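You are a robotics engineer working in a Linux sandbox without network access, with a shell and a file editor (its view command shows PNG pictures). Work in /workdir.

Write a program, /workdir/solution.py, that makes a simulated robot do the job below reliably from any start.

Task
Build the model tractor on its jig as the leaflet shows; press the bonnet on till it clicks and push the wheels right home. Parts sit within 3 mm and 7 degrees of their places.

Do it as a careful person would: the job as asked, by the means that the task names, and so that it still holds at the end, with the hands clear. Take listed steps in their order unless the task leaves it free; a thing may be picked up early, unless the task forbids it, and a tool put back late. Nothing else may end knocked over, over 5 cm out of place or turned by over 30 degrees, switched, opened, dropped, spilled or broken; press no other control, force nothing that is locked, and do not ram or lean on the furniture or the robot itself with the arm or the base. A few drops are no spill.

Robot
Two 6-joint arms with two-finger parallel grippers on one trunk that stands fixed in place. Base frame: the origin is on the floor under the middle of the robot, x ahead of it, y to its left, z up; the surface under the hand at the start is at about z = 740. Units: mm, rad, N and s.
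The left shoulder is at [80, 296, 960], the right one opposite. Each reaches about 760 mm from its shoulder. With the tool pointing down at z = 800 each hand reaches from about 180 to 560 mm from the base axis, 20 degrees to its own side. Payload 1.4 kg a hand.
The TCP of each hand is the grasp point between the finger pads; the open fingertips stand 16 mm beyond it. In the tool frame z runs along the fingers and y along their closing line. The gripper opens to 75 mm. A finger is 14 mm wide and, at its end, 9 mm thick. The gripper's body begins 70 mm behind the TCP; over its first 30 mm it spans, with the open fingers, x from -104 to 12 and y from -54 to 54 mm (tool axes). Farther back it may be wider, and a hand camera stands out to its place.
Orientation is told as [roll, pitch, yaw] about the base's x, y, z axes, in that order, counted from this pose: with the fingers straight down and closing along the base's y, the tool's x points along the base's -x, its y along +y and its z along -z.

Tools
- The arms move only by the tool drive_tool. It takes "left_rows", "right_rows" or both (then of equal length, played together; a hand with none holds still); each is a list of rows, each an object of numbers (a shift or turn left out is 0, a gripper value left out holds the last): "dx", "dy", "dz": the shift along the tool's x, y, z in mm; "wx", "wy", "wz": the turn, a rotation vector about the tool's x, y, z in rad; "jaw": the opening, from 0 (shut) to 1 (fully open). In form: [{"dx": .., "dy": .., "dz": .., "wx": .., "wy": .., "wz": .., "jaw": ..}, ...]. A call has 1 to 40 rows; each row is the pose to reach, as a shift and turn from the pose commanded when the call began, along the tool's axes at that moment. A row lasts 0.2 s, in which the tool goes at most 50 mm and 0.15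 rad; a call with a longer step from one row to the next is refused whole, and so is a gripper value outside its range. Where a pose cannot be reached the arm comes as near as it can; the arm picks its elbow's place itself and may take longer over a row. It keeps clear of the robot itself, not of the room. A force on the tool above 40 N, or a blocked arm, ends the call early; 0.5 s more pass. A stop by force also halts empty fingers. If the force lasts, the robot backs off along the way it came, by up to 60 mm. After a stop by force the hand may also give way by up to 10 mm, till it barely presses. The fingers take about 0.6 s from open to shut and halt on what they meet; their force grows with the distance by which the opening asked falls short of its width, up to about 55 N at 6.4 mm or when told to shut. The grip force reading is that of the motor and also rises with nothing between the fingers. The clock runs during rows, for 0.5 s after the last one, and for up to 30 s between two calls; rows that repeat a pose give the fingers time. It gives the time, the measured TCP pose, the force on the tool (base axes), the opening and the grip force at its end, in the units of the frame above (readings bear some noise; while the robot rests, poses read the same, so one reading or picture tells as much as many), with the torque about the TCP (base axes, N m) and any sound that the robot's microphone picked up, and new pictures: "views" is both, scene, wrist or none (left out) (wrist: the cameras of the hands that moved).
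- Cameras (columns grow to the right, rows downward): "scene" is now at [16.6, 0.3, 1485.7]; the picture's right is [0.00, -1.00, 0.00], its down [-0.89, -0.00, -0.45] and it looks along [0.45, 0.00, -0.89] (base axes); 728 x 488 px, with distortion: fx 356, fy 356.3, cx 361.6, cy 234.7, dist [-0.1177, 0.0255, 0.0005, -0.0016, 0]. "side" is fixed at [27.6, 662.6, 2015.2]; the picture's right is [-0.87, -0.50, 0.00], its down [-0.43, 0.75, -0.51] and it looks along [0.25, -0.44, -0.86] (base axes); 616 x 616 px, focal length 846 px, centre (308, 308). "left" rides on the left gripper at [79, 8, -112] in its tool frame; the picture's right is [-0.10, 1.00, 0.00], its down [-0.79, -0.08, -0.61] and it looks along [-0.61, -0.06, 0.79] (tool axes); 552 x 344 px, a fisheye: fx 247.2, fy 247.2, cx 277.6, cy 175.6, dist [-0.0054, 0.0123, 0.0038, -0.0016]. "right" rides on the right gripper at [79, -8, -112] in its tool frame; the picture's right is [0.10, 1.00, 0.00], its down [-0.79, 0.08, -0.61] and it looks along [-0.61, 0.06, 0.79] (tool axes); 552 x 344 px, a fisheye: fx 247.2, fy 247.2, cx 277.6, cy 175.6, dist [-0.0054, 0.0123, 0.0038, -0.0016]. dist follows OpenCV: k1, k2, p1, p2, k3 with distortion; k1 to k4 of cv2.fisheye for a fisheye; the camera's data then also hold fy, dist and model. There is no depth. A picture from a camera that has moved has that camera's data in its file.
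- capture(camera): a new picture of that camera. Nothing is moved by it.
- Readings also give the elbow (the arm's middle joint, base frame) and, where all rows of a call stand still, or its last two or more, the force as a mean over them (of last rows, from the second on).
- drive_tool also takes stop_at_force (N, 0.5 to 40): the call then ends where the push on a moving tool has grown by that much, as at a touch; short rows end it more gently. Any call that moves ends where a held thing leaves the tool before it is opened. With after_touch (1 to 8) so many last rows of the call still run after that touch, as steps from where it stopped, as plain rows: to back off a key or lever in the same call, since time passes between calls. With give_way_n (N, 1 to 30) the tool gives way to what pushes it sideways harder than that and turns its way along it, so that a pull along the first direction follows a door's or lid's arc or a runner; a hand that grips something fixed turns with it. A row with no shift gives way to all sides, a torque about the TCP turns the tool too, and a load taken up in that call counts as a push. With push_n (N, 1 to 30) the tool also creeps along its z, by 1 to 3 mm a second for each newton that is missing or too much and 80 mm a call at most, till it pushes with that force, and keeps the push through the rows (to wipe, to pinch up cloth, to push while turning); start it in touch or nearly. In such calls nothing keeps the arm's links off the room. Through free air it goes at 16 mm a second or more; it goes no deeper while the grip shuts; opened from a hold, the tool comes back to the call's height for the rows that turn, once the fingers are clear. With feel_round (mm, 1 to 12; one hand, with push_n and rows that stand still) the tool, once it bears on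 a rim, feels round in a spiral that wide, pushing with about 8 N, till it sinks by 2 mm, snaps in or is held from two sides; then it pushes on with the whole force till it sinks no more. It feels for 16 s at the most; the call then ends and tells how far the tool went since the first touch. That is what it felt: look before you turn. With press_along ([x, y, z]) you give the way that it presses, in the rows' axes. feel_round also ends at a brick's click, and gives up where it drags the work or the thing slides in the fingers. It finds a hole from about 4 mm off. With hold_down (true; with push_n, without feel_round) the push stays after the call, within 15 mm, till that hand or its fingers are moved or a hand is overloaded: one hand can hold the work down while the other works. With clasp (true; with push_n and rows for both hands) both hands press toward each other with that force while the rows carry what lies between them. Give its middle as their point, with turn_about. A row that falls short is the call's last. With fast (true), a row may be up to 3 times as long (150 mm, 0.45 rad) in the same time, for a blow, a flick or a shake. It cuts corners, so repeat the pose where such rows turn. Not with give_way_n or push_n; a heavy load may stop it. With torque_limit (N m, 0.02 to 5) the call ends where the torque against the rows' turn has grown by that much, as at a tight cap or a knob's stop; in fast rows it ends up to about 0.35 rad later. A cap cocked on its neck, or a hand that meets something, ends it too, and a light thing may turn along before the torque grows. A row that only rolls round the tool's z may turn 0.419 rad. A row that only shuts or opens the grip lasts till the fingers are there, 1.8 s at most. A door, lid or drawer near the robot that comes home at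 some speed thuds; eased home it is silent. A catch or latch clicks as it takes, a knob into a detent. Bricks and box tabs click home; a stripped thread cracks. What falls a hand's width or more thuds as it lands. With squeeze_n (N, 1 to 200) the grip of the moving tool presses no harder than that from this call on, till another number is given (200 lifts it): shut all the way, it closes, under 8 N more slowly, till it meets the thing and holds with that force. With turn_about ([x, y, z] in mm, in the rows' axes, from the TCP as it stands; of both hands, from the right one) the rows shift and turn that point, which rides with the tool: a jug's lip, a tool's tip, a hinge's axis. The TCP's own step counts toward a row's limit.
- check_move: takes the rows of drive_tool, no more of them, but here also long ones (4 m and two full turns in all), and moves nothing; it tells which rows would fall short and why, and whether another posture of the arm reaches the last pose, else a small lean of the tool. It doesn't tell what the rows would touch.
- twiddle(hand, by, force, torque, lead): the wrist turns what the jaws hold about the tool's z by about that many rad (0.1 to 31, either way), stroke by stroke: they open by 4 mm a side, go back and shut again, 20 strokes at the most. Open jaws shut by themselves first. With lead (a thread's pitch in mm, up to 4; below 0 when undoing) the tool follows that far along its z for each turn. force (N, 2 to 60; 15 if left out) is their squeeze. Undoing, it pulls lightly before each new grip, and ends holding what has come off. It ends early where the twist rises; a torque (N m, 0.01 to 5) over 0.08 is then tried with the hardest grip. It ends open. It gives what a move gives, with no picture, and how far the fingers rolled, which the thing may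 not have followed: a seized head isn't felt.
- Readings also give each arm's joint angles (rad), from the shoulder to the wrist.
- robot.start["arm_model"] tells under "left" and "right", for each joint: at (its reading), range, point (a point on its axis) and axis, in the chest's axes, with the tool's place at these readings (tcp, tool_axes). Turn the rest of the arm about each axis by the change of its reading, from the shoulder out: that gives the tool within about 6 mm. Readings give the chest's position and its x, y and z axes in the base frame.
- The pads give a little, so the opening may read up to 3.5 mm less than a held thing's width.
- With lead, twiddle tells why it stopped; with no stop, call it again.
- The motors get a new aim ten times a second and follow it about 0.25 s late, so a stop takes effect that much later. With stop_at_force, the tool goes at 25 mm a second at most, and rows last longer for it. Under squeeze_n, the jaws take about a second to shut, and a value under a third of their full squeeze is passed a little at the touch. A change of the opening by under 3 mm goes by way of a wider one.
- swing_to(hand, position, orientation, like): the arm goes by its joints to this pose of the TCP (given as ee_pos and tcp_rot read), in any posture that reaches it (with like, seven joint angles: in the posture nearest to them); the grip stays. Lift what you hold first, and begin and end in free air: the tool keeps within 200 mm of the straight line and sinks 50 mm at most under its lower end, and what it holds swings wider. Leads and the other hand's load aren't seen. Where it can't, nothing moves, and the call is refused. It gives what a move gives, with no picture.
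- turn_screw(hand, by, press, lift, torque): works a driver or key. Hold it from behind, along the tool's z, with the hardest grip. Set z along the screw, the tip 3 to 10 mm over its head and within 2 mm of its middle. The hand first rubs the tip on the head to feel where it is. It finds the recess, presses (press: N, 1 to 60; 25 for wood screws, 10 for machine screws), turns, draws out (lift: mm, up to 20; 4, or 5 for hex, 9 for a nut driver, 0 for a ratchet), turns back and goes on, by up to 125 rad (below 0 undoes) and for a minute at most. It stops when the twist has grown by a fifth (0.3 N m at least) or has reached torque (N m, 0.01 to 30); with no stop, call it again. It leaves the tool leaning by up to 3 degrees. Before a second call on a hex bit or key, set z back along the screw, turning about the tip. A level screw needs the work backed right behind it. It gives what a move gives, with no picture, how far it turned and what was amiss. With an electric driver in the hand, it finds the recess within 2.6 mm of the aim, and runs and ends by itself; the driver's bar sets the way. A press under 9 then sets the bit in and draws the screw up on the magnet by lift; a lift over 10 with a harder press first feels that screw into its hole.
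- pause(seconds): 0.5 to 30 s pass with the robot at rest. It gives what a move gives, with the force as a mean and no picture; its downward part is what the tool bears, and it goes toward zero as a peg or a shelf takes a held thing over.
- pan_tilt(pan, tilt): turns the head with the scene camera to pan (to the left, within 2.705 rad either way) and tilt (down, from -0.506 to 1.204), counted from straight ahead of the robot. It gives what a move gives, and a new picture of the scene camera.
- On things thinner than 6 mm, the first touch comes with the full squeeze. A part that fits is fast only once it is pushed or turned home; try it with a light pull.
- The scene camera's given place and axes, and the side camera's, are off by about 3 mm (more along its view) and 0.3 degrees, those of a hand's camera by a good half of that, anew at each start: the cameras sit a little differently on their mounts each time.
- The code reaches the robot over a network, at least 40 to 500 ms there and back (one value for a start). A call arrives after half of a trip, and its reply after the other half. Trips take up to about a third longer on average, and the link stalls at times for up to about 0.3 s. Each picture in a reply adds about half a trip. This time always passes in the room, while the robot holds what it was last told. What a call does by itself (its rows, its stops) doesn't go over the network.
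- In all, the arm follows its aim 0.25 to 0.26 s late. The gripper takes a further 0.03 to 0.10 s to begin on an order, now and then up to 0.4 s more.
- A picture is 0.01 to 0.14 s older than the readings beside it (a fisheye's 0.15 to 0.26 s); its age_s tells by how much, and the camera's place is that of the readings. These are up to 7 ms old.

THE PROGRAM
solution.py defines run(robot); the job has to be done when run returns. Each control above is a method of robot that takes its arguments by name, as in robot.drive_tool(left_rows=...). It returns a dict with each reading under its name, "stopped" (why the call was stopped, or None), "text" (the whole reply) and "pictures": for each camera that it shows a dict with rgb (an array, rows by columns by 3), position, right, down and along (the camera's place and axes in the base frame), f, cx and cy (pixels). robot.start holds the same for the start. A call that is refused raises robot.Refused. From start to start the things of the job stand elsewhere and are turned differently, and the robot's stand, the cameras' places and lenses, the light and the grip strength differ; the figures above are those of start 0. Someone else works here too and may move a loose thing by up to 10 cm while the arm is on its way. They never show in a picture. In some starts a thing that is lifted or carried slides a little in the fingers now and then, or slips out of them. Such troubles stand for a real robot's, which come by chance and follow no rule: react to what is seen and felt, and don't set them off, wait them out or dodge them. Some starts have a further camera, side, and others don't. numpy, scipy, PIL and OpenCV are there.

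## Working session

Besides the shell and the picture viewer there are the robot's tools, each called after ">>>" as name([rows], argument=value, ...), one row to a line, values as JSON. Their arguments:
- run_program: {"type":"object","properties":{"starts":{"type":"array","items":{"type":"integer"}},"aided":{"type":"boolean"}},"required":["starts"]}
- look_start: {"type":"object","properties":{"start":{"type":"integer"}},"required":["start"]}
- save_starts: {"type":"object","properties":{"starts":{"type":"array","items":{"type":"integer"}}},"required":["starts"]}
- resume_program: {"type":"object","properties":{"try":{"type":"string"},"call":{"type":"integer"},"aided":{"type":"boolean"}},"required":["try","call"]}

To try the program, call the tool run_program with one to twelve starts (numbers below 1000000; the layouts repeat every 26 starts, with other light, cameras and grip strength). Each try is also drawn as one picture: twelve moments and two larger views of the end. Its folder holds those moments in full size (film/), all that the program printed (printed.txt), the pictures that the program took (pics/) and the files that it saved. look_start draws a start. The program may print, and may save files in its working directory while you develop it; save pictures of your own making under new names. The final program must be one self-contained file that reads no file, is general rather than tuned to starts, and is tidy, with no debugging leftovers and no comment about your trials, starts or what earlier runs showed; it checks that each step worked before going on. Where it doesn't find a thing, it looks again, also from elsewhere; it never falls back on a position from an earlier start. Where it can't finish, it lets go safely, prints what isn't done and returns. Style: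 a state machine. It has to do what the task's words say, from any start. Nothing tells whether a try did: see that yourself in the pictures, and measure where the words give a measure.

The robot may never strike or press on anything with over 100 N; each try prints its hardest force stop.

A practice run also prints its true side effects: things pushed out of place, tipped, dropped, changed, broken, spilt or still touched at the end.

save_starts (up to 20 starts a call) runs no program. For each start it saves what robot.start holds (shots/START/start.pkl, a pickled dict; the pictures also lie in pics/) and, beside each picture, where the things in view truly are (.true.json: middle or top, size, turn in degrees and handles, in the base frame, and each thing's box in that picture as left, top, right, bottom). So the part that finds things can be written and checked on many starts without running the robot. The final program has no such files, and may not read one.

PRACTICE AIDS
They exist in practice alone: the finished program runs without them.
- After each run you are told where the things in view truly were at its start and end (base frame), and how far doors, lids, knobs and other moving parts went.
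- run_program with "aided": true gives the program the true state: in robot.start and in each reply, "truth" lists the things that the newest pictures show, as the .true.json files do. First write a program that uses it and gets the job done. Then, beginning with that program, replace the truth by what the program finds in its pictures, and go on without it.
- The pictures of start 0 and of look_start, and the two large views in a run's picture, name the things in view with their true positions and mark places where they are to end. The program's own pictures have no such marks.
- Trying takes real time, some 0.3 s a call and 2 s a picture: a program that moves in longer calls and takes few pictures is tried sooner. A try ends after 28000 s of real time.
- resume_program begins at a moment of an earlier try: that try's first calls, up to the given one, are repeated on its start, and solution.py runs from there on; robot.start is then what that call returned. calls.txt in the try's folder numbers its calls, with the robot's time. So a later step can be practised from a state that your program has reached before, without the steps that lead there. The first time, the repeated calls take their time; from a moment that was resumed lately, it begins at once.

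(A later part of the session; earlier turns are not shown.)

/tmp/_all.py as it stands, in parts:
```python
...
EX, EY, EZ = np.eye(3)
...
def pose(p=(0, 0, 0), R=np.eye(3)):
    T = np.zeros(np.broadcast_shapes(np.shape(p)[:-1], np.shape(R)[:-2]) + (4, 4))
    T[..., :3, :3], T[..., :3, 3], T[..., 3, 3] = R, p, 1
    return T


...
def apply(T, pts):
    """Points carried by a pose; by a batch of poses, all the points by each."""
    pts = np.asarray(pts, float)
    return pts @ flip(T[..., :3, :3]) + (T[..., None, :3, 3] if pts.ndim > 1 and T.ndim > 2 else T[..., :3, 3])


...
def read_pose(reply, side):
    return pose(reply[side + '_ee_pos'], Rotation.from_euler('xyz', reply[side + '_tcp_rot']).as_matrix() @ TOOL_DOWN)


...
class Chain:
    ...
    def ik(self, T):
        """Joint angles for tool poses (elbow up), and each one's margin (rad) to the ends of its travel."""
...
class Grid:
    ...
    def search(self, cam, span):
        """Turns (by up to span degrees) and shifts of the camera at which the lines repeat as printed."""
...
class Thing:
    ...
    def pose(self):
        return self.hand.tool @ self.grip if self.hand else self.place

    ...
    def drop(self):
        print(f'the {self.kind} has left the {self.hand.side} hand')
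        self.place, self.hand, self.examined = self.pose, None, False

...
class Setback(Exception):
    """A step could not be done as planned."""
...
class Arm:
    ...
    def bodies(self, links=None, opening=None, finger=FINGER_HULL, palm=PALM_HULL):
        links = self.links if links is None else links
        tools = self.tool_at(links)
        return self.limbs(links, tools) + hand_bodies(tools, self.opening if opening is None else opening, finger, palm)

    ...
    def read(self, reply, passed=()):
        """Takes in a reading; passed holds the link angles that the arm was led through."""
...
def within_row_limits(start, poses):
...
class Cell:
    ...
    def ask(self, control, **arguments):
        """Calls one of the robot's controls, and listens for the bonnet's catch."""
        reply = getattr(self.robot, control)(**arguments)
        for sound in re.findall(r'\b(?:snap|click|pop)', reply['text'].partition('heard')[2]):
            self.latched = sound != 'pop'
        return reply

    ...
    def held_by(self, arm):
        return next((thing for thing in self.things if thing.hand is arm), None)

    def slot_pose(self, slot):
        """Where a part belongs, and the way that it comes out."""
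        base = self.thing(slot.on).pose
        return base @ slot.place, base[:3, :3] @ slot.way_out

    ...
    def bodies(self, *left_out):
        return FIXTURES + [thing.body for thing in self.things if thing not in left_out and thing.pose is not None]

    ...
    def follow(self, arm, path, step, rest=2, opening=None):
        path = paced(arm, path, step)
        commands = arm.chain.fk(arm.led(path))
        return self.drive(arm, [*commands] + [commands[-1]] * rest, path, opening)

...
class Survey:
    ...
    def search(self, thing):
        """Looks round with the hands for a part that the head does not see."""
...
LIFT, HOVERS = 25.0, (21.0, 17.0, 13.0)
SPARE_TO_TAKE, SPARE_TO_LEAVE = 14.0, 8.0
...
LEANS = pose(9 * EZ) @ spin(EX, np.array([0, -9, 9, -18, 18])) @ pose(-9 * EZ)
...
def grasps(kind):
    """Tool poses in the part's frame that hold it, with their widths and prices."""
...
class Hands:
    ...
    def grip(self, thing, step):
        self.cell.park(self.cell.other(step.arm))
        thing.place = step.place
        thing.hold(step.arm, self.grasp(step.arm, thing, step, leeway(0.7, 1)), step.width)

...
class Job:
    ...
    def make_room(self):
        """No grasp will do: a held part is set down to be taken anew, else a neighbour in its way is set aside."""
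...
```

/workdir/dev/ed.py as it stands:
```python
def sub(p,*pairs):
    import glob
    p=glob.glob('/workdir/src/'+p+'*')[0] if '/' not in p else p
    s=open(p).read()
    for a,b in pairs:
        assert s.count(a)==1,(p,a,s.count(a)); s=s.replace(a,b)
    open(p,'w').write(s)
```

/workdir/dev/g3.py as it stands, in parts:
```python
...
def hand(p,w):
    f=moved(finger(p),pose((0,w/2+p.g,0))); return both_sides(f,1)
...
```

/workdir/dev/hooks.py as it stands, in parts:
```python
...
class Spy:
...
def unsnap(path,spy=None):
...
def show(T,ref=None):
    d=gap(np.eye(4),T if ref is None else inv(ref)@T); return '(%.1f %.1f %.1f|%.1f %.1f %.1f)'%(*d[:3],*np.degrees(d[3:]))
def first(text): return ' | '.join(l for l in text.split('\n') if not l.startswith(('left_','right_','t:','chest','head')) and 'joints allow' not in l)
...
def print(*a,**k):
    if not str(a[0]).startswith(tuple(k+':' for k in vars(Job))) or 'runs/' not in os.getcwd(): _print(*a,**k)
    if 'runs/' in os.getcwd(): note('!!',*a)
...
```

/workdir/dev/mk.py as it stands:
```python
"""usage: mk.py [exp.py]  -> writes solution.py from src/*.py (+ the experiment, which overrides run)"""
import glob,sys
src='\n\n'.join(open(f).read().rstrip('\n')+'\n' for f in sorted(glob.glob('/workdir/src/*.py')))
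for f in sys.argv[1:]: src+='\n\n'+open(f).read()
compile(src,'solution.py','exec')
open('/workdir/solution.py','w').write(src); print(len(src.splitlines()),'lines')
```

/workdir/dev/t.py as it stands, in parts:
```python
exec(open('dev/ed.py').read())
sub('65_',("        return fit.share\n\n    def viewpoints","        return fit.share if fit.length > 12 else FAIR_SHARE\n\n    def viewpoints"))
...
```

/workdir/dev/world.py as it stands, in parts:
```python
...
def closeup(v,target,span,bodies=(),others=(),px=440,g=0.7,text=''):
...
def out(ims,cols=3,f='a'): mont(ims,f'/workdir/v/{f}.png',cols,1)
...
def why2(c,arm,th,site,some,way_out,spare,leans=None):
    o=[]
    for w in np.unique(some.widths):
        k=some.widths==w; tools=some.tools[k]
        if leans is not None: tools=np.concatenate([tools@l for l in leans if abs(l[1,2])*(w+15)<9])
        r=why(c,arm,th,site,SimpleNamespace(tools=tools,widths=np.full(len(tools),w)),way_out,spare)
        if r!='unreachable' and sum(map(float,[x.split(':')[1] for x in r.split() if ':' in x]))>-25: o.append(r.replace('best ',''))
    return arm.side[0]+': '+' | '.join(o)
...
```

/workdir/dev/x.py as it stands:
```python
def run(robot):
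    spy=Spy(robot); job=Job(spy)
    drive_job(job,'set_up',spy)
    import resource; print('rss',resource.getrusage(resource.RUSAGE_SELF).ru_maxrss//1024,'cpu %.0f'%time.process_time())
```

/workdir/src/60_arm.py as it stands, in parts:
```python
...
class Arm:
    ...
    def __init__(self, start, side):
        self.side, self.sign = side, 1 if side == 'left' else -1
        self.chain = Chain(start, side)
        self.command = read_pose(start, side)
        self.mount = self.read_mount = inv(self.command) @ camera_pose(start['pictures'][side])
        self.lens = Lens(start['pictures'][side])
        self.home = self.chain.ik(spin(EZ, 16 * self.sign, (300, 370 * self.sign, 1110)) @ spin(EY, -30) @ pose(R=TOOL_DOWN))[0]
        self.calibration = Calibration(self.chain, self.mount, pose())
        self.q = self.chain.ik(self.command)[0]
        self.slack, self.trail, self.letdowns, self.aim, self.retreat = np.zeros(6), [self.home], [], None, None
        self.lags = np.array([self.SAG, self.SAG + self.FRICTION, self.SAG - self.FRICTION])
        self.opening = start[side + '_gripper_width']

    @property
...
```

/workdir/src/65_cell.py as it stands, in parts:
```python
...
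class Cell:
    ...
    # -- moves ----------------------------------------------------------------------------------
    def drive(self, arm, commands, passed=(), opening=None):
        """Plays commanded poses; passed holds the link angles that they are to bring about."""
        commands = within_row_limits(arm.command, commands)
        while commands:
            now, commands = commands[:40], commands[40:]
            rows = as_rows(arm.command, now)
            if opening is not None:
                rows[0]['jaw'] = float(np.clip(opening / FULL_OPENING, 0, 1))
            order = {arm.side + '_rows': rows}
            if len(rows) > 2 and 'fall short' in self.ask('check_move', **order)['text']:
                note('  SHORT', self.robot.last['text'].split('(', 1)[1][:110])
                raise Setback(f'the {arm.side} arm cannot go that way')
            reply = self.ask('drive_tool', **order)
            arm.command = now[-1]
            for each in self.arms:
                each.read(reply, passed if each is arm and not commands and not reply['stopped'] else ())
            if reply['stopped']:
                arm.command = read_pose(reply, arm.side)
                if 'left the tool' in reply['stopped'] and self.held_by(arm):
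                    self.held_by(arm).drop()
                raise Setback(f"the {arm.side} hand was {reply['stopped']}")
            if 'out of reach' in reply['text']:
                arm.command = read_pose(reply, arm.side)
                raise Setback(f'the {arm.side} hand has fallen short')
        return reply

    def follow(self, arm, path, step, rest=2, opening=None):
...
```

```bash
cd /workdir; cat > dev/s1.py <<'E'
exec(open('/workdir/dev/world.py').read())
for d in sorted(glob.glob('/workdir/runs/02[8]_start*')+glob.glob('/workdir/runs/030_start*')):
  log=open(d+'/log.txt').read()
  for f in sorted(glob.glob(d+'/snap_*.pkl')):
    n=int(f.split('snap_')[1][:4]); st=f.split('snap_')[1][5:-4]
    if st not in('enter','put_down','insert','push_home'): continue
    key=[l for l in log.split('\n') if l.startswith(f'[{n}] {st}')]
    if not key or 'mudguard' not in key[0]: continue
    j=unsnap(f)[0]; p=j.part
    if not p.hand or p.width<60: continue
    pts=apply(p.grip,np.array([(x,y,28.9) for y in(-31.9,31.9) for x in (-1.8,16.6)]))
    print(d[14:],n,st,'%.1f'%p.hand.opening,' '.join('(%.0f,%.0f)'%(q[0],q[2]) for q in pts),'up in tool',np.round(p.grip[:3,2],1))
E
OMP_NUM_THREADS=1 timeout 500 python3 dev/s1.py
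```

```text
028_start0 433 insert 62.8 (7,-1) (-10,5) (7,-1) (-10,5) up in tool [-0.3 -0.  -0.9]
028_start0 441 enter 62.8 (7,-0) (-10,6) (7,-0) (-10,5) up in tool [-0.3 -0.  -1. ]
028_start0 449 push_home 62.8 (8,-0) (-10,5) (7,-1) (-10,5) up in tool [-0.3 -0.  -1. ]
028_start0 475 put_down 62.6 (8,16) (-1,0) (8,16) (-1,0) up in tool [ 0.9  0.  -0.5]
028_start0 526 insert 62.4 (-7,19) (-0,2) (-7,19) (-0,2) up in tool [-0.9 -0.  -0.3]
028_start0 534 enter 62.4 (-6,18) (0,1) (-6,18) (0,1) up in tool [-0.9 -0.  -0.4]
028_start0 542 push_home 62.4 (-7,19) (-0,1) (-6,19) (0,1) up in tool [-0.9 -0.  -0.3]
028_start1 340 insert 62.5 (9,3) (-8,10) (9,3) (-8,10) up in tool [-0.3 -0.  -0.9]
028_start1 348 enter 62.5 (9,3) (-8,9) (9,3) (-8,9) up in tool [-0.3 -0.  -0.9]
028_start1 356 push_home 62.5 (9,3) (-8,9) (10,3) (-8,9) up in tool [-0.3 -0.  -0.9]
028_start1 460 insert 62.8 (-9,22) (0,6) (-9,22) (0,6) up in tool [-0.9 -0.  -0.5]
028_start1 466 enter 62.8 (-7,19) (2,3) (-7,19) (2,3) up in tool [-0.9 -0.  -0.5]
028_start1 478 push_home 62.8 (-7,19) (2,3) (-7,19) (2,3) up in tool [-0.9  0.  -0.5]
028_start19 742 insert 62.6 (9,6) (-9,6) (9,6) (-9,6) up in tool [ 0.  0. -1.]
028_start19 750 enter 62.6 (8,7) (-10,7) (9,8) (-10,7) up in tool [ 0.  0. -1.]
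028_start19 758 push_home 62.6 (8,7) (-10,7) (9,8) (-10,8) up in tool [ 0.  0. -1.]
028_start19 784 put_down 62.7 (10,18) (-2,4) (10,18) (-2,4) up in tool [ 0.8 -0.  -0.7]
028_start19 829 insert 62.5 (-5,19) (2,2) (-5,19) (1,2) up in tool [-0.9  0.  -0.3]
028_start19 835 enter 62.3 (-5,19) (2,2) (-5,19) (1,2) up in tool [-0.9  0.  -0.4]
028_start19 843 push_home 62.3 (-5,20) (1,3) (-5,20) (1,3) up in tool [-0.9  0.  -0.3]
028_start23 397 insert 62.7 (8,4) (-10,7) (8,4) (-10,7) up in tool [-0.2  0.  -1. ]
028_start23 405 enter 62.7 (7,5) (-11,8) (8,5) (-11,8) up in tool [-0.2  0.  -1. ]
028_start23 413 push_home 62.7 (7,5) (-11,8) (8,5) (-10,8) up in tool [-0.2  0.  -1. ]
028_start3 409 put_down 62.7 (9,11) (-9,5) (9,11) (-9,5) up in tool [-0.3 -0.   0.9]
028_start3 454 insert 62.9 (9,6) (-9,5) (9,6) (-9,5) up in tool [ 0. -0. -1.]
028_start3 464 enter 62.9 (10,5) (-9,5) (9,5) (-9,5) up in tool [ 0. -0. -1.]
028_start3 472 push_home 62.9 (10,5) (-9,5) (9,5) (-9,5) up in tool [ 0. -0. -1.]
028_start3 521 insert 62.5 (-13,17) (5,11) (-13,17) (5,11) up in tool [-0.3  0.  -0.9]
028_start3 524 insert 62.5 (-14,19) (4,13) (-13,17) (5,11) up in tool [-0.3  0.  -0.9]
028_start3 527 insert 62.5 (-13,18) (4,11) (-13,18) (4,12) up in tool [-0.3 -0.  -0.9]
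028_start3 530 insert 62.5 (-13,18) (4,12) (-13,17) (4,10) up in tool [-0.3  0.  -0.9]
028_start3 533 insert 62.5 (-13,18) (5,11) (-13,18) (4,11) up in tool [-0.3  0.  -0.9]
028_start3 536 insert 62.5 (-13,17) (4,11) (-13,18) (4,12) up in tool [-0.3 -0.  -0.9]
028_start3 539 insert 62.5 (-13,17) (5,11) (-13,18) (4,12) up in tool [-0.3 -0.  -0.9]
028_start3 551 enter 62.5 (-11,14) (7,8) (-11,15) (6,9) up in tool [-0.3 -0.  -0.9]
028_start3 559 push_home 62.5 (-11,14) (7,8) (-11,15) (6,9) up in tool [-0.3 -0.  -0.9]
028_start6 421 insert 62.7 (-2,17) (2,-1) (-3,17) (1,-1) up in tool [-1.   0.  -0.2]
028_start6 427 enter 62.7 (-3,20) (-0,2) (-3,20) (-0,2) up in tool [-1.   0.  -0.2]
028_start6 443 push_home 62.7 (-3,21) (-1,2) (-4,21) (-1,3) up in tool [-1.   0.  -0.2]
030_start1 354 insert 62.6 (9,2) (-9,8) (9,2) (-9,8) up in tool [-0.3  0.  -0.9]
030_start1 362 enter 62.6 (8,2) (-9,8) (9,2) (-9,8) up in tool [-0.3  0.  -0.9]
030_start1 374 push_home 62.6 (8,2) (-9,8) (9,2) (-8,8) up in tool [-0.3  0.  -0.9]
030_start1 434 insert 62.9 (-7,19) (-1,1) (-7,19) (-1,1) up in tool [-0.9 -0.  -0.3]
030_start1 440 enter 62.9 (-6,18) (0,0) (-6,18) (0,1) up in tool [-0.9 -0.  -0.4]
030_start1 448 push_home 62.9 (-7,18) (-0,1) (-7,19) (-0,1) up in tool [-0.9 -0.  -0.3]
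030_start10 375 insert 62.6 (8,4) (-10,7) (8,4) (-10,7) up in tool [-0.2 -0.  -1. ]
030_start10 384 enter 61.3 (8,5) (-10,8) (8,5) (-10,8) up in tool [-0.2  0.  -1. ]
030_start10 412 put_down 62.3 (4,20) (-3,3) (4,20) (-3,3) up in tool [-0.9  0.   0.4]
030_start10 481 insert 62.6 (9,4) (-9,7) (9,4) (-9,7) up in tool [-0.2  0.  -1. ]
030_start10 491 enter 62.6 (8,5) (-10,8) (8,5) (-10,8) up in tool [-0.2 -0.  -1. ]
030_start10 503 push_home 62.6 (8,6) (-10,9) (8,6) (-10,9) up in tool [-0.2 -0.  -1. ]
030_start18 411 insert 62.7 (10,-4) (-6,5) (10,-4) (-6,5) up in tool [-0.5  0.  -0.9]
030_start18 419 enter 62.7 (11,-5) (-5,5) (11,-5) (-5,5) up in tool [-0.5  0.  -0.9]
030_start18 427 push_home 62.7 (11,-5) (-5,5) (11,-5) (-5,5) up in tool [-0.5  0.  -0.9]
030_start18 453 put_down 62.5 (10,15) (-2,1) (10,15) (-2,1) up in tool [ 0.8 -0.  -0.7]
030_start19 392 insert 62.6 (9,6) (-9,6) (10,7) (-9,6) up in tool [ 0.  0. -1.]
030_start19 402 enter 62.6 (10,6) (-9,6) (10,6) (-8,6) up in tool [ 0.  0. -1.]
030_start19 418 insert 62.6 (10,5) (-8,5) (11,6) (-8,5) up in tool [ 0.  0. -1.]
030_start19 578 insert 62.2 (11,1) (-4,10) (11,1) (-5,10) up in tool [-0.5 -0.  -0.9]
030_start19 586 enter 62.2 (12,2) (-4,11) (11,1) (-5,11) up in tool [-0.5 -0.  -0.9]
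030_start19 594 push_home 62.2 (12,1) (-4,11) (11,1) (-5,10) up in tool [-0.5 -0.  -0.9]
030_start3 483 insert 62.5 (-13,15) (4,9) (-13,15) (4,9) up in tool [-0.3 -0.  -0.9]
030_start3 492 insert 62.5 (-13,15) (4,9) (-13,15) (4,9) up in tool [-0.3 -0.  -0.9]
030_start3 498 enter 62.5 (-12,13) (6,7) (-11,13) (6,7) up in tool [-0.3 -0.  -0.9]
030_start3 506 push_home 62.5 (-12,13) (6,7) (-12,13) (6,7) up in tool [-0.3 -0.  -0.9]
```

```bash
cd /workdir; cat > dev/s1.py <<'E'
exec(open('/workdir/dev/world.py').read())
ims=[]
for f in ('0375','0384'):
    job=unsnap(f'/workdir/runs/030_start10/snap_{f}_[ie]*.pkl')[0]; c=job.cell; p=job.part
    for v in c.views[-2:]:
        ims.append(closeup(v,p.middle,110,[p.body],c.bodies(),px=420,g=0.6))
out(ims,4)
E
OMP_NUM_THREADS=1 timeout 500 python3 dev/s1.py; sed -n 375,387p runs/030_start10/calls.txt; cat runs/030_start10/printed.txt | tail -5
```

```text
375 584.7 s capture
376 585.0 s check_move
377 591.0 s drive_tool
378 591.1 s check_move
379 596.5 s drive_tool
380 597.5 s check_move
381 606.0 s drive_tool
382 606.8 s drive_tool
383 606.9 s capture
384 607.1 s capture
385 607.4 s check_move
386 609.2 s drive_tool
387 610.6 s drive_tool
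the mudguard has left the right hand
SKIP mudguard, left
the tractor is built
rss 316 cpu 160
```

View /workdir/v/a.png

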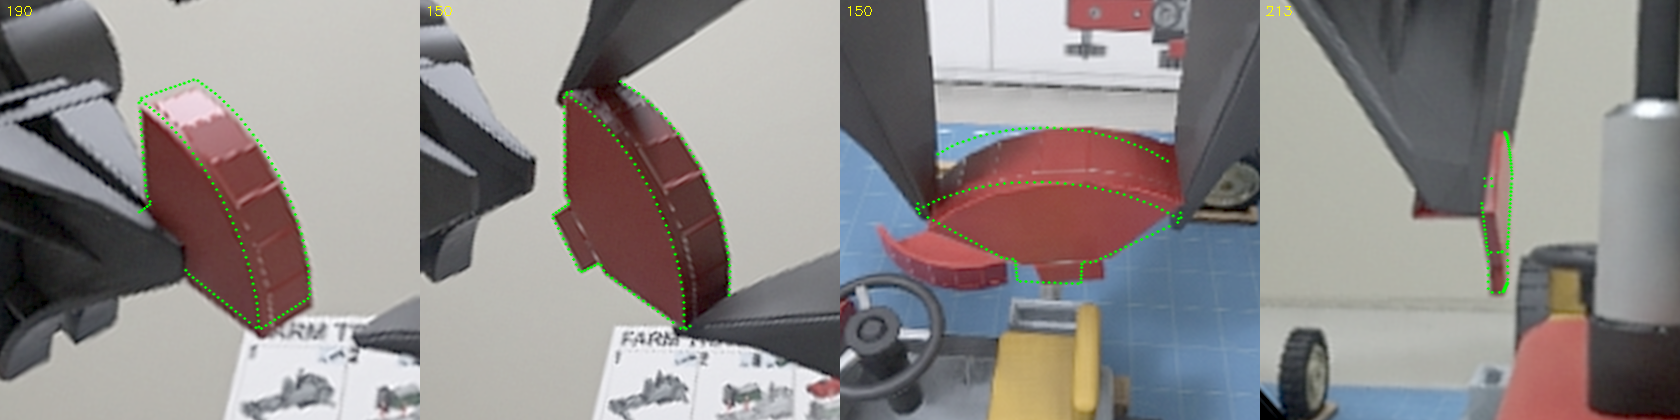

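```bash
cd /workdir; cp -r src /tmp/src_030; cat > dev/x2.py <<'E'
def run(robot):
    spy=Spy(robot); job=Job(spy); cell=job.cell
    for arm in cell.arms: cell.follow(arm,[arm.home],32)
    arm=cell.arms[0]
    def probe(tag):
        for a in cell.arms:
            o=[]
            for s in (1,-1):
                cell.follow(a,[a.home-s*0.08],32); r=cell.follow(a,[a.home],16,rest=4)
                o.append(a.chain.ik(a.command)[0]-a.q)
            print(tag,a.side,np.round((o[0]+o[1])*500),np.round((o[0]-o[1])*500))
        return r
    r=probe('before')
    r=spy.drive_tool(left_rows=[dict(dx=10,dy=-5,wz=0.05)]*2,right_rows=[dict(dx=10,dy=-5,wx=0.05)]*2)
    for a in cell.arms: a.read(r)
    for a in cell.arms:
        s=a.side; t0=r['t']; p0=read_pose(r,s)
        r=spy.swing_to(hand=s,position=list(r[s+'_ee_pos']),orientation=list(r[s+'_tcp_rot']),like=list(r[s+'_joint angles']))
        print('swing',r['t']-t0,show(read_pose(r,s),p0),first(r['text'])[:200]); a.command=p0; a.read(r)
    r=probe('after')
    r=spy.drive_tool(left_rows=[dict(jaw=0)],squeeze_n=12); print(r['t'],r['left_gripper_width'],r['left_grip_force'],first(r['text']))
    r=spy.drive_tool(left_rows=[dict(jaw=1)]); print(r['t'],r['left_gripper_width'],r['left_grip_force'])
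    r=probe('after2')
E
python3 dev/mk.py dev/hooks.py dev/x2.py
```

```text
2819 lines
```

>>> run_program(starts=[0,1], aided=true)

```text
start 0: the program ran to its end; ended at 96 s after 57 calls; force stops 0; side effects: none; picture: runs/031_start0/film.png
truly, at the start (base frame, mm): engine block middle [315.0, 376.0, 761.0], turned 39.0 degrees; radiator middle [581.0, 125.0, 770.0], turned 112.0 degrees; exhaust stack middle [475.0, 210.0, 776.0], turned -90.0 degrees; steering wheel middle [506.0, 369.0, 747.0], turned -12.0 degrees; tractor seat middle [282.0, 250.0, 759.0], turned 35.0 degrees; mudguard middle [570.0, 284.0, 759.0], turned -148.0 degrees; big rear wheel middle [340.0, -140.0, 791.0], turned -90.0 degrees; small front wheel middle [555.0, -85.0, 774.0], turned -90.0 degrees; mudguard middle [570.0, 193.0, 759.0], turned -140.0 degrees; big rear wheel middle [440.0, -200.0, 791.0], turned -90.0 degrees; small front wheel middle [555.0, -180.0, 774.0], turned -90.0 degrees; bonnet middle [384.0, 347.0, 766.0], turned 93.0 degrees; tractor chassis middle [420.0, 50.0, 816.0], turned -90.0 degrees; tractor kit board middle [455.0, 50.0, 769.0], turned -90.0 degrees
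truly, at the end (base frame, mm): engine block middle [315.0, 376.0, 761.0], turned 39.0 degrees; radiator middle [581.0, 125.0, 770.0], turned 112.0 degrees; exhaust stack middle [475.0, 210.0, 776.0], turned -90.0 degrees; steering wheel middle [506.0, 369.0, 747.0], turned -12.0 degrees; tractor seat middle [282.0, 250.0, 759.0], turned 35.0 degrees; mudguard middle [570.0, 284.0, 759.0], turned -148.0 degrees; big rear wheel middle [340.0, -140.0, 791.0], turned -90.0 degrees; small front wheel middle [555.0, -85.0, 774.0], turned -90.0 degrees; mudguard middle [570.0, 193.0, 759.0], turned -140.0 degrees; big rear wheel middle [440.0, -200.0, 791.0], turned -90.0 degrees; small front wheel middle [555.0, -180.0, 774.0], turned -90.0 degrees; bonnet middle [384.0, 347.0, 766.0], turned 93.0 degrees
before left [-2.  2. -5.  1. -1.  1.] [ 6. 11. 17. 17. 10. 12.]
before right [ 1. -1. -2. -1.  1. -1.] [ 9.  8. 14. 15. 11. 11.]
swing 1.0 (-0.3 0.1 0.0|0.0 -0.0 0.0) 
swing 1.0999999999999943 (0.1 -0.0 0.0|-0.0 0.1 -0.0) 
after left [-4.  0. -3.  0. -4. -4.] [ 7. 12. 13. 18. 14. 13.]
after right [ 3. -3.  1. -1.  3.  1.] [ 7. 13. 11. 17. 10.  9.]
68.5 0.0 0.1 
70.0 74.6 0.0
after2 left [ 2. -1. -4. -0.  2.  0.] [ 1. 10. 18. 15.  7. 10.]
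after2 right [ 1.  1. -2.  1. -0.  0.] [ 7. 12. 12. 17.  7. 10.]

start 1: the program ran to its end; ended at 88 s after 57 calls; force stops 0; side effects: none; picture: runs/031_start1/film.png
truly, at the start (base frame, mm): engine block middle [353.0, 58.0, 765.0], turned 46.0 degrees; radiator middle [503.0, 373.0, 760.0], turned -98.0 degrees; exhaust stack middle [525.0, 160.0, 776.0], turned -90.0 degrees; steering wheel middle [545.0, 309.0, 756.0], turned -3.0 degrees; tractor seat middle [392.0, 210.0, 769.0], turned -74.0 degrees; mudguard middle [415.0, 128.0, 759.0], turned -13.0 degrees; big rear wheel middle [390.0, -190.0, 791.0], turned -90.0 degrees; small front wheel middle [605.0, -135.0, 774.0], turned -90.0 degrees; mudguard middle [553.0, -178.0, 759.0], turned 138.0 degrees; big rear wheel middle [490.0, -250.0, 791.0], turned -90.0 degrees; small front wheel middle [605.0, -230.0, 774.0], turned -90.0 degrees; bonnet middle [508.0, 221.0, 766.0], turned 12.0 degrees; tractor chassis middle [470.0, 0.0, 816.0], turned -90.0 degrees; tractor kit board middle [505.0, 0.0, 769.0], turned -90.0 degrees
truly, at the end (base frame, mm): engine block middle [353.0, 58.0, 765.0], turned 46.0 degrees; radiator middle [503.0, 373.0, 760.0], turned -98.0 degrees; exhaust stack middle [525.0, 160.0, 776.0], turned -90.0 degrees; steering wheel middle [545.0, 309.0, 756.0], turned -3.0 degrees; tractor seat middle [392.0, 210.0, 769.0], turned -74.0 degrees; mudguard middle [415.0, 128.0, 759.0], turned -13.0 degrees; big rear wheel middle [390.0, -190.0, 791.0], turned -90.0 degrees; small front wheel middle [605.0, -135.0, 774.0], turned -90.0 degrees; mudguard middle [553.0, -178.0, 759.0], turned 138.0 degrees; big rear wheel middle [490.0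, -250.0, 791.0], turned -90.0 degrees; small front wheel middle [605.0, -230.0, 774.0], turned -90.0 degrees; bonnet middle [508.0, 221.0, 766.0], turned 12.0 degrees
before left [-1. -7.  3. -4. -1. -1.] [ 7. 14. 13. 18.  8.  9.]
before right [ 0.  2. -7.  3. -1.  0.] [ 4. 13. 11. 18.  9. 10.]
swing 0.8999999999999986 (-0.1 -0.1 0.2|0.1 0.1 0.0) 
swing 1.0 (0.1 0.1 -0.1|-0.1 0.0 0.1) 
after left [-2. -3. -0. -7. -1. -2.] [ 4. 10. 13. 17.  7.  8.]
after right [-0.  3. -8.  2. -2.  0.] [ 6. 14.  8. 21. 12. 13.]
63.0 0.0 0.2 
64.3 74.6 0.0
after2 left [ 4. -0. -4.  1. -1.  4.] [ 6. 13. 12. 18. 10.  9.]
after2 right [-1. -1. -3.  1. -0. -1.] [ 6. 10. 14. 17. 12. 14.]
```

```bash
cd /workdir; python3 - <<'E'
exec(open('dev/ed.py').read())
sub('60_',("        self.opening = start[side + '_gripper_width']\n","        self.opening, self.stopped_at = start[side + '_gripper_width'], None\n"))
sub('65_',('''        commands = within_row_limits(arm.command, commands)
        while''','''        self.regain(arm)
        commands = within_row_limits(arm.command, commands)
        while'''),
('''            if reply['stopped']:
                arm.command = read_pose(reply, arm.side)
                if 'left the tool' in reply['stopped'] and self.held_by(arm):
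                    self.held_by(arm).drop()
                raise Setback(f"the {arm.side} hand was {reply['stopped']}")
            if 'out of reach' in reply['text']:
                arm.command = read_pose(reply, arm.side)
                raise Setback(f'the {arm.side} hand has fallen short')
        return reply
''','''            if reply['stopped'] or 'out of reach' in reply['text']:
                for each in self.arms:
                    each.command, each.stopped_at = read_pose(reply, each.side), reply
                raise Setback(f"the {arm.side} hand was {reply['stopped'] or 'short of its aim'}")
        return reply
'''),
('''    def drive(self, arm,''','''    def regain(self, arm):
        """A stop leaves the commanded pose unknown; a swing to where the hand is makes it known again."""
        with suppress(self.robot.Refused):
            if arm.stopped_at:
                place, turn, joints = (list(arm.stopped_at[arm.side + key]) for key in ('_ee_pos', '_tcp_rot', '_joint angles'))
                arm.read(self.ask('swing_to', hand=arm.side, position=place, orientation=turn, like=joints))
                arm.command, arm.stopped_at = read_pose(arm.stopped_at, arm.side), None

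    def drive(self, arm,'''))
E
grep -n "left the tool" -r runs/030_start19/log.txt | head -2; cat dev/r8.py; cat dev/ed.py
```

```text
215:   >> 420 heard: thud, thud | stopped in row 14 (right hand): the held thing left the tool; the commanded pose is now the measured one
217:!! insert: the right hand was stopped in row 14 (right hand): the held thing left the tool; the commanded pose is now the measured one
exec(open('/workdir/dev/world.py').read())
note=lambda *a:L.append(' '.join(a).replace('left','L').replace('right','R').replace('take/','t').replace('insert/','i').replace('hand_over/','H').replace('put_down/','P').replace('  plan ',''))
for s in map(int,sys.argv[2:]):
    c=fake_cell(s); res=[]; t0=time.time()
    for t in c.things[1:]:
        if t.kind not in HOLDERS: t.place=set_down(t.shape,t.place) if beyond_mat(t.middle)>30 or beyond_mat(t.middle)<-30 else t.place
    for sl in SLOTS:
        ts=[t for t in c.things if t.kind==sl.kind and not t.slot]; L=[]
        if not ts: res.append(sl.kind[:3]+':-'); continue
        if sl.kind[:3] not in sys.argv[1] and sys.argv[1]!='all': ts[0].slot=sl; ts[0].place=c.slot_pose(sl)[0]; continue
        ps=[]
        for t in ts:
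            L=[]; p=Plan(c,t,sl); ps.append((p.price,L[-1] if L else 'NONE',t))
        pr,txt,t=min(ps,key=lambda x:x[0]); t.slot=sl; t.place=c.slot_pose(sl)[0]
        if pr>2.9 or any(np.isinf(x[0]) for x in ps): res.append(sl.kind[:3]+':'+txt.replace(' ','')+('(oNONE)' if len(ps)>1 and any(np.isinf(x[0]) for x in ps) else ''))
    print(s,c.board[:2,3].astype(int),'%.0fs'%(time.time()-t0),*res,flush=True)
def sub(p,*pairs):
    import glob
    p=glob.glob('/workdir/src/'+p+'*')[0] if '/' not in p else p
    s=open(p).read()
    for a,b in pairs:
        assert s.count(a)==1,(p,a,s.count(a)); s=s.replace(a,b)
    open(p,'w').write(s)
```

```bash
cd /workdir; python3 - <<'E'
exec(open('dev/ed.py').read())
sub('65_',('''                    each.command, each.stopped_at = read_pose(reply, each.side), reply
''','''                    each.command, each.stopped_at = read_pose(reply, each.side), reply
                    if self.held_by(each) and re.search(f'{each.side} hand.*left the tool', reply['stopped'] or ''):
                        self.held_by(each).drop()
'''))
E
python3 dev/mk.py dev/hooks.py dev/x.py; cat dev/lib.py | head -30
cat > dev/s2.py <<'E'
exec(open('/workdir/dev/world.py').read())
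note=lambda *a:None
for run,s in (('030',3),('030',6),('030',10),('030',18),('028',23)):
  fs=sorted(glob.glob(f'/workdir/runs/{run}_start{s}/snap_*make_room.pkl'))
  if not fs: print(s,'none'); continue
  j=unsnap(fs[0])[0]; c=j.cell; p=j.part; sl=j.todo[0]; some=grasps(p.kind)
  print(s,sl.name,'hand',p.hand and p.hand.side,'at',p.middle,'base',apply(c.board,p.middle),'z',p.pose[:3,2],'x',p.pose[:3,0])
  place,wo=c.slot_pose(sl)
  for a in c.arms:
    if not p.hand: print('  take',why2(c,a,p,p.place,some,EZ*LIFT,SPARE_TO_TAKE,LEANS))
    print('  fit ',why2(c,a,p,place,some,wo*(sl.depth+13),SPARE_TO_LEAVE))
E
OMP_NUM_THREADS=1 timeout 500 python3 dev/s2.py
```

```text
2807 lines
import glob, json, pickle, os, sys, time
_src = ''.join(open(f).read() + '\n\n' for f in sorted(glob.glob('/workdir/src/*.py')))
open('/tmp/_all.py','w').write(_src)
exec(compile(_src, '/tmp/_all.py', 'exec'))
sys.path.insert(0,'/workdir')
from mont import mont
norm=lambda v:float(np.linalg.norm(v))
np.set_printoptions(precision=2, suppress=True, linewidth=170)
def loadpic(f):
    f=f[:-4] if f.endswith('.png') else f
    d=json.load(open(f+'.json')); d['rgb']=cv2.imread(f+'.png')[:,:,::-1].copy()
    for k in ('position','right','down','along'): d[k]=np.array(d[k])
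    return d
def campose(d):
    R=np.stack([d['right'],d['down'],d['along']],1); u,s,vt=np.linalg.svd(R)
    return pose(d['position'],u@vt)
def save(f,rgb): cv2.imwrite(f,np.clip(rgb,0,255).astype(np.uint8)[:,:,::-1] if rgb.ndim==3 else np.clip(rgb,0,255).astype(np.uint8))
def truths(s):
    th={}
    for f in glob.glob(f'/workdir/shots/{s}/pics/*.true.json'):
        for t in json.load(open(f))['things']: th[(t['name'],tuple(t['centre']))]=t
    return list(th.values())
def board_true(s):
    ex=[t for t in truths(s%26) if t['name']=='exhaust stack'][0]['centre']
    return pose((ex[0]-55,ex[1]-160,750))
def plot(series,w=900,h=220,title=''):
    im=np.full((h,w,3),255,np.uint8); al=np.concatenate([np.asarray(s,float) for s in series]); lo,hi=al.min(),al.max()+1e-9
    cols=[(255,0,0),(0,0,255),(0,150,0),(200,0,200),(0,160,160),(120,120,0)]
    if lo<0<hi: y=int(h-10-(0-lo)/(hi-lo)*(h-20)); cv2.line(im,(0,y),(w,y),(200,200,200))
    for s,c in zip(series,cols):
3 mudguard, right hand None at [200.7 209.1   7.7] base [572.8 155.6 756.1] z [ 0.9 -0.  -0.5] x [0.5 0.  0.9]
  take l: 0/189 w4 z[ 0.7 -0.  -0.7] tip:-4 | 0/212 w18 z[ 0.8 -0.  -0.6] tip:-4 | 8/24 w64 z[ 0.7 -0.  -0.8] 
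  fit  l: 0/40 w18 z[-0.  -0.6 -0.8] obst:-1 | 2/32 w64 z[ 0.5 -0.  -0.9] 
  take r: 0/143 w4 z[ 0.6  0.3 -0.7] tip:-5 | 0/144 w18 z[ 0.7  0.3 -0.6] tip:-5
  fit  r: 1/123 w18 z[ 0.   0.2 -1. ]  | 15/41 w64 z[ 0. -0. -1.] 
6 seat hand None at [261.3 246.3   8.4] base [731.4 347.3 757.5] z [-0.  0.  1.] x [-0.2  1.  -0. ]
  take l: 0/36 w27 z[ 0.9  0.1 -0.5] bulk:-22 | 0/36 w27 z[ 0.8 -0.  -0.6] reach:-7 bulk:-8
  fit  l: 11/15 w5 z[ 0.9 -0.  -0.3]  | 14/17 w25 z[ 0.6 -0.  -0.8]  | 2/35 w27 z[-0.  -0.3 -0.9]  | 4/36 w27 z[-0.  -0.3 -0.9] 
  take r: 
  fit  r: 11/13 w5 z[ 0.9 -0.  -0.3]  | 10/16 w25 z[ 0.6 -0.  -0.8]  | 6/17 w27 z[ 0.   0.5 -0.9]  | 6/16 w27 z[ 0.   0.5 -0.9] 
10 mudguard, left hand None at [98.2 -4.   9.4] base [568.8 -53.8 755.1] z [-1.   0.2  0. ] x [ 0. -0.  1.]
  take l: 0/25 w3 z[ 0.1 -0.6 -0.8] obst:-3 | 0/26 w64 z[ 0.6 -0.1 -0.8] tip:-0 obst:-7
  fit  l: 0/20 w3 z[ 0.9 -0.4 -0.3] trunk:-2 | 0/36 w18 z[-0.  -0.6 -0.8] obst:-1 | 23/28 w64 z[ 0.9 -0.  -0.3] 
  take r: 0/77 w3 z[ 0.2  0.1 -1. ] obst:-1 | 0/32 w64 z[ 0.3 -0.1 -0.9] reach:-0 obst:-4
  fit  r: 1/122 w18 z[ 0.   0.2 -1. ]  | 24/40 w64 z[ 0.9 -0.  -0.3] 
18 mudguard, left hand None at [221.8 168.4   3.4] base [738.9 221.8 748.4] z [ 0.7 -0.7 -0.1] x [ 0.  -0.1  1. ]
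  take l: 
  fit  l: 6/15 w3 z[ 0.9 -0.5 -0.2]  | 0/72 w18 z[ 0.  -0.6 -0.8] obst:-0 | 24/34 w64 z[ 0.9  0.  -0.3] 
  take r: 
  fit  r: 1/14 w3 z[ 0.9  0.4 -0.3]  | 0/82 w18 z[-0.   0.3 -0.9] obst:-0 | 24/36 w64 z[ 0.9  0.  -0.3] 
23 mudguard, left hand None at [199.4 121.4   2. ] base [621.8  24.7 750.4] z [0.8 0.5 0.3] x [ 0.1  0.3 -0.9]
  take l: 0/147 w18 z[ 0.3 -0.9 -0.4] tip:-7 bulk:-12 furn:-5
  fit  l: 0/18 w3 z[ 0.9 -0.4 -0.3] trunk:-24 | 0/36 w18 z[-0.  -0.6 -0.8] obst:-1 | 11/48 w64 z[ 0.6 -0.  -0.8] 
  take r: 0/18 w64 z[ 0.5  0.5 -0.7] bulk:-7 furn:-10
  fit  r: 1/133 w18 z[ 0.   0.2 -1. ]  | 11/40 w64 z[ 0.6 -0.  -0.8] 
```

```bash
cd /workdir; ls runs/030_start3/snap*make_room*; grep -n "make_room\|plan " runs/030_start3/log.txt | sed -n 8,40p | cut -c1-120
cat > dev/s2.py <<'E'
exec(open('/workdir/dev/world.py').read())
note=lambda *a:None
for run,s in (('030',3),):
  fs=sorted(glob.glob(f'/workdir/runs/{run}_start{s}/snap_*make_room.pkl'))
  j=unsnap(fs[-1])[0]; c=j.cell; p=j.part; sl=j.todo[0]; some=grasps(p.kind)
  print(s,sl.name,'hand',p.hand and p.hand.side,'at',p.middle,'base',apply(c.board,p.middle),'z',p.pose[:3,2],'x',p.pose[:3,0])
  place,wo=c.slot_pose(sl)
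  for a in c.arms:
    if not p.hand: print('  take',why2(c,a,p,p.place,some,EZ*LIFT,SPARE_TO_TAKE,LEANS))
    print('  fit ',why2(c,a,p,place,some,wo*(sl.depth+13),SPARE_TO_LEAVE))
E
OMP_NUM_THREADS=1 timeout 500 python3 dev/s2.py; cat src/52_sea*
```

```text
runs/030_start3/snap_0354_make_room.pkl
runs/030_start3/snap_0569_make_room.pkl
runs/030_start3/snap_0576_make_room.pkl
runs/030_start3/snap_0587_make_room.pkl
runs/030_start3/snap_0598_make_room.pkl
runs/030_start3/snap_0609_make_room.pkl
97:  plan 0.0 insert/left
117:  plan 0.4 take/left insert/left
124:  plan 0.0 insert/left
142:  plan 0.4 take/left insert/left
149:  plan 0.0 insert/left
165:  plan 6.7 take/right hand_over/right hand_over/left insert/right
166:  plan 5.5 take/left hand_over/left insert/right
169:[354] make_room mudguard, right
170:  plan 4.8 take/left hand_over/left insert/right
187:  plan 6.7 take/right hand_over/right hand_over/left insert/right
188:  plan 4.9 take/left hand_over/left insert/right
189:  plan 5.0 take/left hand_over/left insert/right
195:  plan 4.3 hand_over/left insert/right
203:  plan 0.3 insert/right
220:  plan 5.7 take/right hand_over/right insert/left
227:  plan 5.0 hand_over/right insert/left
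235:  plan 0.3 insert/left
241:  plan 0.3 insert/left
258:  plan 0.0 take/left insert/left
259:  plan 1.1 take/right insert/right
260:  plan 0.0 take/left insert/left
267:  plan 0.0 insert/left
282:[569] make_room front wheel, left
283:!! make_room: no grasp takes the front wheel to its place
289:[576] make_room front wheel, left
290:!! make_room: no grasp takes the front wheel to its place
296:[587] make_room front wheel, left
297:!! make_room: no grasp takes the front wheel to its place
303:[598] make_room front wheel, left
304:!! make_room: no grasp takes the front wheel to its place
311:[609] make_room front wheel, left
312:!! make_room: no grasp takes the front wheel to its place
322:  plan 0.1 take/right insert/right
3 front wheel, left hand None at [ 135.1 -229.9   23.9] base [ 507.8 -283.5  772.3] z [-0. -1.  0.] x [ 1. -0. -0.]
  take l: 0/382 w12 z[ 0.3 -0.8 -0.5] reach:-3 bulk:-15 | 0/272 w47 z[ 0.5 -0.8 -0.4] tip:-7 obst:-1
  fit  l: 0/762 w12 z[ 0.  0. -1.] obst:-3 | 0/1048 w47 z[ 0.  -1.  -0.3] tip:-1 obst:-5
  take r: 4058/7062 w12 z[-0.  -0.2 -1. ]  | 100/648 w47 z[-0. -0. -1.] 
  fit  r: 0/700 w12 z[ 0.   0.8 -0.6] obst:-4 | 0/1072 w47 z[ 0.2  0.3 -1. ] obst:-7
# ----------------------------------------------------------------------------------------------
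# Recognising a loose part: how it may rest, and which of these poses explains the colours best
# ----------------------------------------------------------------------------------------------
def turns_about(axis, count):
    return spin(axis, np.arange(count) * 360 / count)


def wheel_turns(count):
    return np.concatenate([turns_about(EX, count), turns_about(EX, count) @ spin(EZ, 180)])


SYMMETRIES = {'engine': turns_about(EZ, 2), 'radiator': turns_about(EZ, 2), 'exhaust': turns_about(EZ, 24),
              'steering wheel': turns_about(EZ, 3), 'front wheel': wheel_turns(24), 'rear wheel': wheel_turns(120)}
MAIN_PAINTS = {'rear wheel': 'black', 'bonnet': 'red', 'front wheel': 'black', 'mudguard': 'red', 'engine': 'green',
               'seat': 'yellow', 'radiator': 'black', 'steering wheel': 'black', 'exhaust': 'black'}


def symmetries(kind):
    return SYMMETRIES.get(kind, pose()[None])


def beyond_mat(pts):
    return np.maximum(MAT_LO - pts[..., :2], pts[..., :2] - MAT_HI).max(-1)


def set_down(shape, T):
    """The pose raised or lowered till the shape touches the mat or the table."""
    pts = apply(T, shape.skin)
    return shifted(T, EZ * (np.where(beyond_mat(pts) > 0, TABLE_Z, 0) - pts[..., 2]).max(-1)[..., None])


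@lru_cache
def rests(kind):
    """The turns in which a part can lie on level ground, each with the angle that it takes to tip it over."""
    shape, found = SHAPES[kind], []
    hulls = [ConvexHull(v) for v, _ in shape.solids]
    centre = np.average([hull.points.mean(0) for hull in hulls], 0, [hull.volume for hull in hulls])
    for plane in np.unique(ConvexHull(shape.corners).equations.round(3), axis=0):
        down, height = unit(plane[:3]), -plane[:3] @ centre - plane[3]
        R = Rotation.align_vectors([-EZ], [down])[0].as_matrix()
        pts = (shape.corners - centre) @ R.T
        feet = pts[pts[:, 2] < 0.25 - height, :2]
        found.append((np.degrees(np.arctan2(-ConvexHull(feet, qhull_options='QJ').equations[:, 2].max(), height)), R))
    kept = []
    for steadiness, R in sorted(found, key=lambda rest: -rest[0]):
        if steadiness > 3 and all((symmetries(kind)[:, :3, :3] @ other[2] @ R[2]).max() < 0.93 for _, other in kept):
            kept.append((steadiness, R))
    return kept


@lru_cache
def resting_turns(kind):
    """Poses about the part's middle: each way to rest, turned round the vertical in steps."""
    kept = np.zeros((0, 4, 4))
    for T in np.concatenate([turns_about(EZ, 24) @ pose(R=R) for _, R in rests(kind)]):
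        if np.einsum('nij,sij->ns', kept, T @ symmetries(kind)).max(initial=0) < 2 + 2 * np.cos(deg(11)):
            kept = np.concatenate([kept, [T]])
    return kept @ pose(-SHAPES[kind].middle)


class Patch:
    """What a view shows on a level grid: the evidence, from -1 to 1, for something of a given paint."""

    def __init__(self, view, middle, half, step, others):
        self.eye, self.step, count = view.eye, step, np.round(np.broadcast_to(half, 2) / step).astype(int)
        self.pts = middle + step * np.moveaxis(np.mgrid[-count[0]:count[0] + 1, -count[1]:count[1] + 1, :1][..., 0], 0, -1)
        uv, self.open = view.pixels(self.pts)
        self.like = lru_cache(None)(partial(likeness, cv2.GaussianBlur(view.colours(uv), (0, 0), 0.6)))
        d = self.pts - view.eye
        below = self.pts + d * (self.pts[..., 2:] - TABLE_Z / 2) / np.maximum(-d[..., 2:], 1e-3)
        beyond = beyond_mat(below)
        leaflet = (below[..., 0] > 235) & (np.abs(below[..., 1]) < 260)
        areas = [('mat', beyond < 10), ('line', beyond < 10), ('table', beyond > -10), ('wood', np.abs(beyond) < 12),
                 ('grey', leaflet), ('floor', leaflet | (below[..., 0] < TABLE_FRONT + 8))]
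        self.usual, self.maps = reduce(np.maximum, (self.like(paint) * area for paint, area in areas)), {}
        for body in [*view.robot, *others]:
            self.allow_for(*body)

    def window(self, shape, T, border):
        """The ranges of cells that a body may cover, kept off the border."""
        d = apply(T, shape.corners) - self.eye
        cells = (self.eye + d * (self.pts[0, 0, 2] - self.eye[2]) / np.minimum(d[:, 2:], -1) - self.pts[0, 0])[:, :2] / self.step
        lo = np.clip(cells.min(0).astype(int) - 3 * (border == 0), border, np.array(self.open.shape) - border - 1)
        hi = np.clip(cells.max(0).astype(int) + 2 + 3 * (border == 0), lo + 1, np.array(self.open.shape) - border)
        return slice(lo[0], hi[0]), slice(lo[1], hi[1])

    def allow_for(self, shape, T):
        """A known body hides the grid where it is nearer, and its paints are no evidence where it is farther."""
        window = self.window(shape, T, 0)
        d = self.pts[window] - self.eye
        reach = reach_along([(shape, T)], self.eye, d.reshape(-1, 3)).reshape(d.shape[:2])
        if np.isfinite(reach).any():
            reach = ndimage.minimum_filter(reach, 1 + 2 * int(1 + 2 / self.step))
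            self.open[window] &= reach > 1
            for paint in set(shape.paints):
                self.usual[window] = np.maximum(self.usual[window], self.like(paint)[window] * np.isfinite(reach))
            self.maps = {}

    def evidence(self, paints):
        if paints not in self.maps:
            self.maps[paints] = np.dstack([(self.like(paint) - self.usual) * self.open for paint in paints]).astype(np.float32)
        return self.maps[paints]

    def spots(self, kind):
        """Where the paint of a part gathers, most first."""
        evidence = ndimage.grey_opening(np.maximum(self.evidence((MAIN_PAINTS[kind],))[..., 0], 0), 2)
        evidence *= (self.pts[..., 0] < 245) | (np.abs(self.pts[..., 1]) > 260)
        width = 0.4 * SHAPES[kind].radius / self.step
        heaps = ndimage.gaussian_filter(evidence, width)
        tops = (heaps == ndimage.maximum_filter(heaps, int(3 * width))) & (heaps > 0.08)
        return self.pts[tops][np.argsort(-heaps[tops])]

    def scores(self, shape, T, span):
        """The area (mm2) that a body explains, for each shift by up to span cells; and the area that it shows."""
        window, paints = self.window(shape, T, span), tuple(sorted(set(shape.paints)))
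        d = self.pts[window] - self.eye
        met = shape.paints_met(apply(inv(T), self.eye), d.reshape(-1, 3) @ T[:3, :3]).reshape(d.shape[:2])
        evidence = self.evidence(paints)[tuple(slice(side.start - span, side.stop + span) for side in window)]
        scores = cv2.matchTemplate(evidence, (met[..., None] == paints).astype(np.float32), cv2.TM_CCORR)
        return scores * self.step ** 2, ((met != '') & self.open[window]).sum() * self.step ** 2


def match(shape, T, patches, doubt):
    """The level shift of a pose, by up to doubt (mm), that explains most; with that area and its share of the body's."""
    step = patches[0].step
    span = int(doubt / step)
    scores, shown = map(sum, zip(*(patch.scores(shape, T, span) for patch in patches)))
    best = np.unravel_index(scores.argmax(), scores.shape)
    return SimpleNamespace(pose=shifted(T, np.r_[np.array(best) - span, 0] * step), area=scores[best],
                           quality=scores[best] / (shown + 30), shown=shown)


def right_way_up(T, views):
    """A radiator's pose with its plain, darker end as the foot; unchanged where the views do not tell."""
    lighter = 0.0
    for view in views:
        facing = unit(apply(inv(T), view.eye))[1]
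        pts = np.array([[(x, 5.85 * np.sign(facing), z) for x in range(-7, 8)] for z in (3, 4.5, 34.9, 36.4)])
        uv, inside = view.pixels(apply(T, pts))
        foot, top = np.log(view.colours(uv).reshape(2, -1).mean(1) + 10)
        lighter += (foot - top) * (abs(facing) > 0.3 and inside.all() and view.trust == 1)
    return T @ spin(EX, 180, (0, 0, SHAPES['radiator'].hi[2])) if lighter > 0.1 * T[2, 2] else T


def recognise(kind, spot, views, others, doubt):
    """The best pose for a part near a spot."""
    shape = SHAPES[kind]
    step = max(shape.radius / 26, min(size(spot - view.eye) / view.lens.f[0] for view in views))
    patches = [Patch(view, spot, 1.7 * shape.radius + doubt, step, others) for view in views]
    props = min([abs(beyond_mat(spot))] + [other.outside(apply(inv(T), spot)) for other, T in others])

    def rated(found, lean, factor=1.0):
        found.lean, upright = lean, found.pose[2, 2] > 0.85
        found.worth = found.area * factor * (1 - 0.1 * size(lean)) * (1 + upright * step / shape.radius)
        return found

    def tried(T, doubt, lean=0 * EZ):
        return rated(match(shape, set_down(shape, T), patches, doubt), lean)

    def fitted(found, prior, factor):
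        fit = fit_edges(shape, found.pose, views, others, prior)
        found = rated(match(shape, fit.pose, patches, 0), found.lean, factor * (0.3 + fit.share))
        found.share = fit.share
        return found

    def best_of(some, count):
        return sorted(some, key=lambda found: -found.worth)[:count]

    def leant(found):
        for _ in range(4):
            about = pose(apply(found.pose, shape.middle))
            found, before = best_of([found] + [
                tried(about @ pose(R=turn(w)) @ inv(about) @ found.pose, 3 * step, found.lean + w * (1, 1, 0))
                for w in np.vstack([np.eye(3), -np.eye(3)]) * deg([10, 10, 6])], 1)[0], found
            if found is before:
                break
        return found

    level = best_of([tried(T, doubt) for T in pose(spot) @ resting_turns(kind)], 12)
    level = [found for i, found in enumerate(level) if all(
        apart(found.pose, other.pose @ symmetries(kind))[1].min() > 20 for other in level[:i])][:4]
    fits = [fitted(found, leeway((step, step, 0.3), (0.7, 0.7, 6)), 1.0) for found in
            best_of([tried(found.pose, 3 * step) for found in level], 4)]
    if props < shape.radius + doubt:
        fits += [fitted(found, leeway(1.5 * step, 4), 0.95) for found in best_of(map(leant, level), 3)]
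    found = best_of(fits, 1)[0]
    if kind == 'radiator':
        found.pose = right_way_up(found.pose, views)
    return found
```

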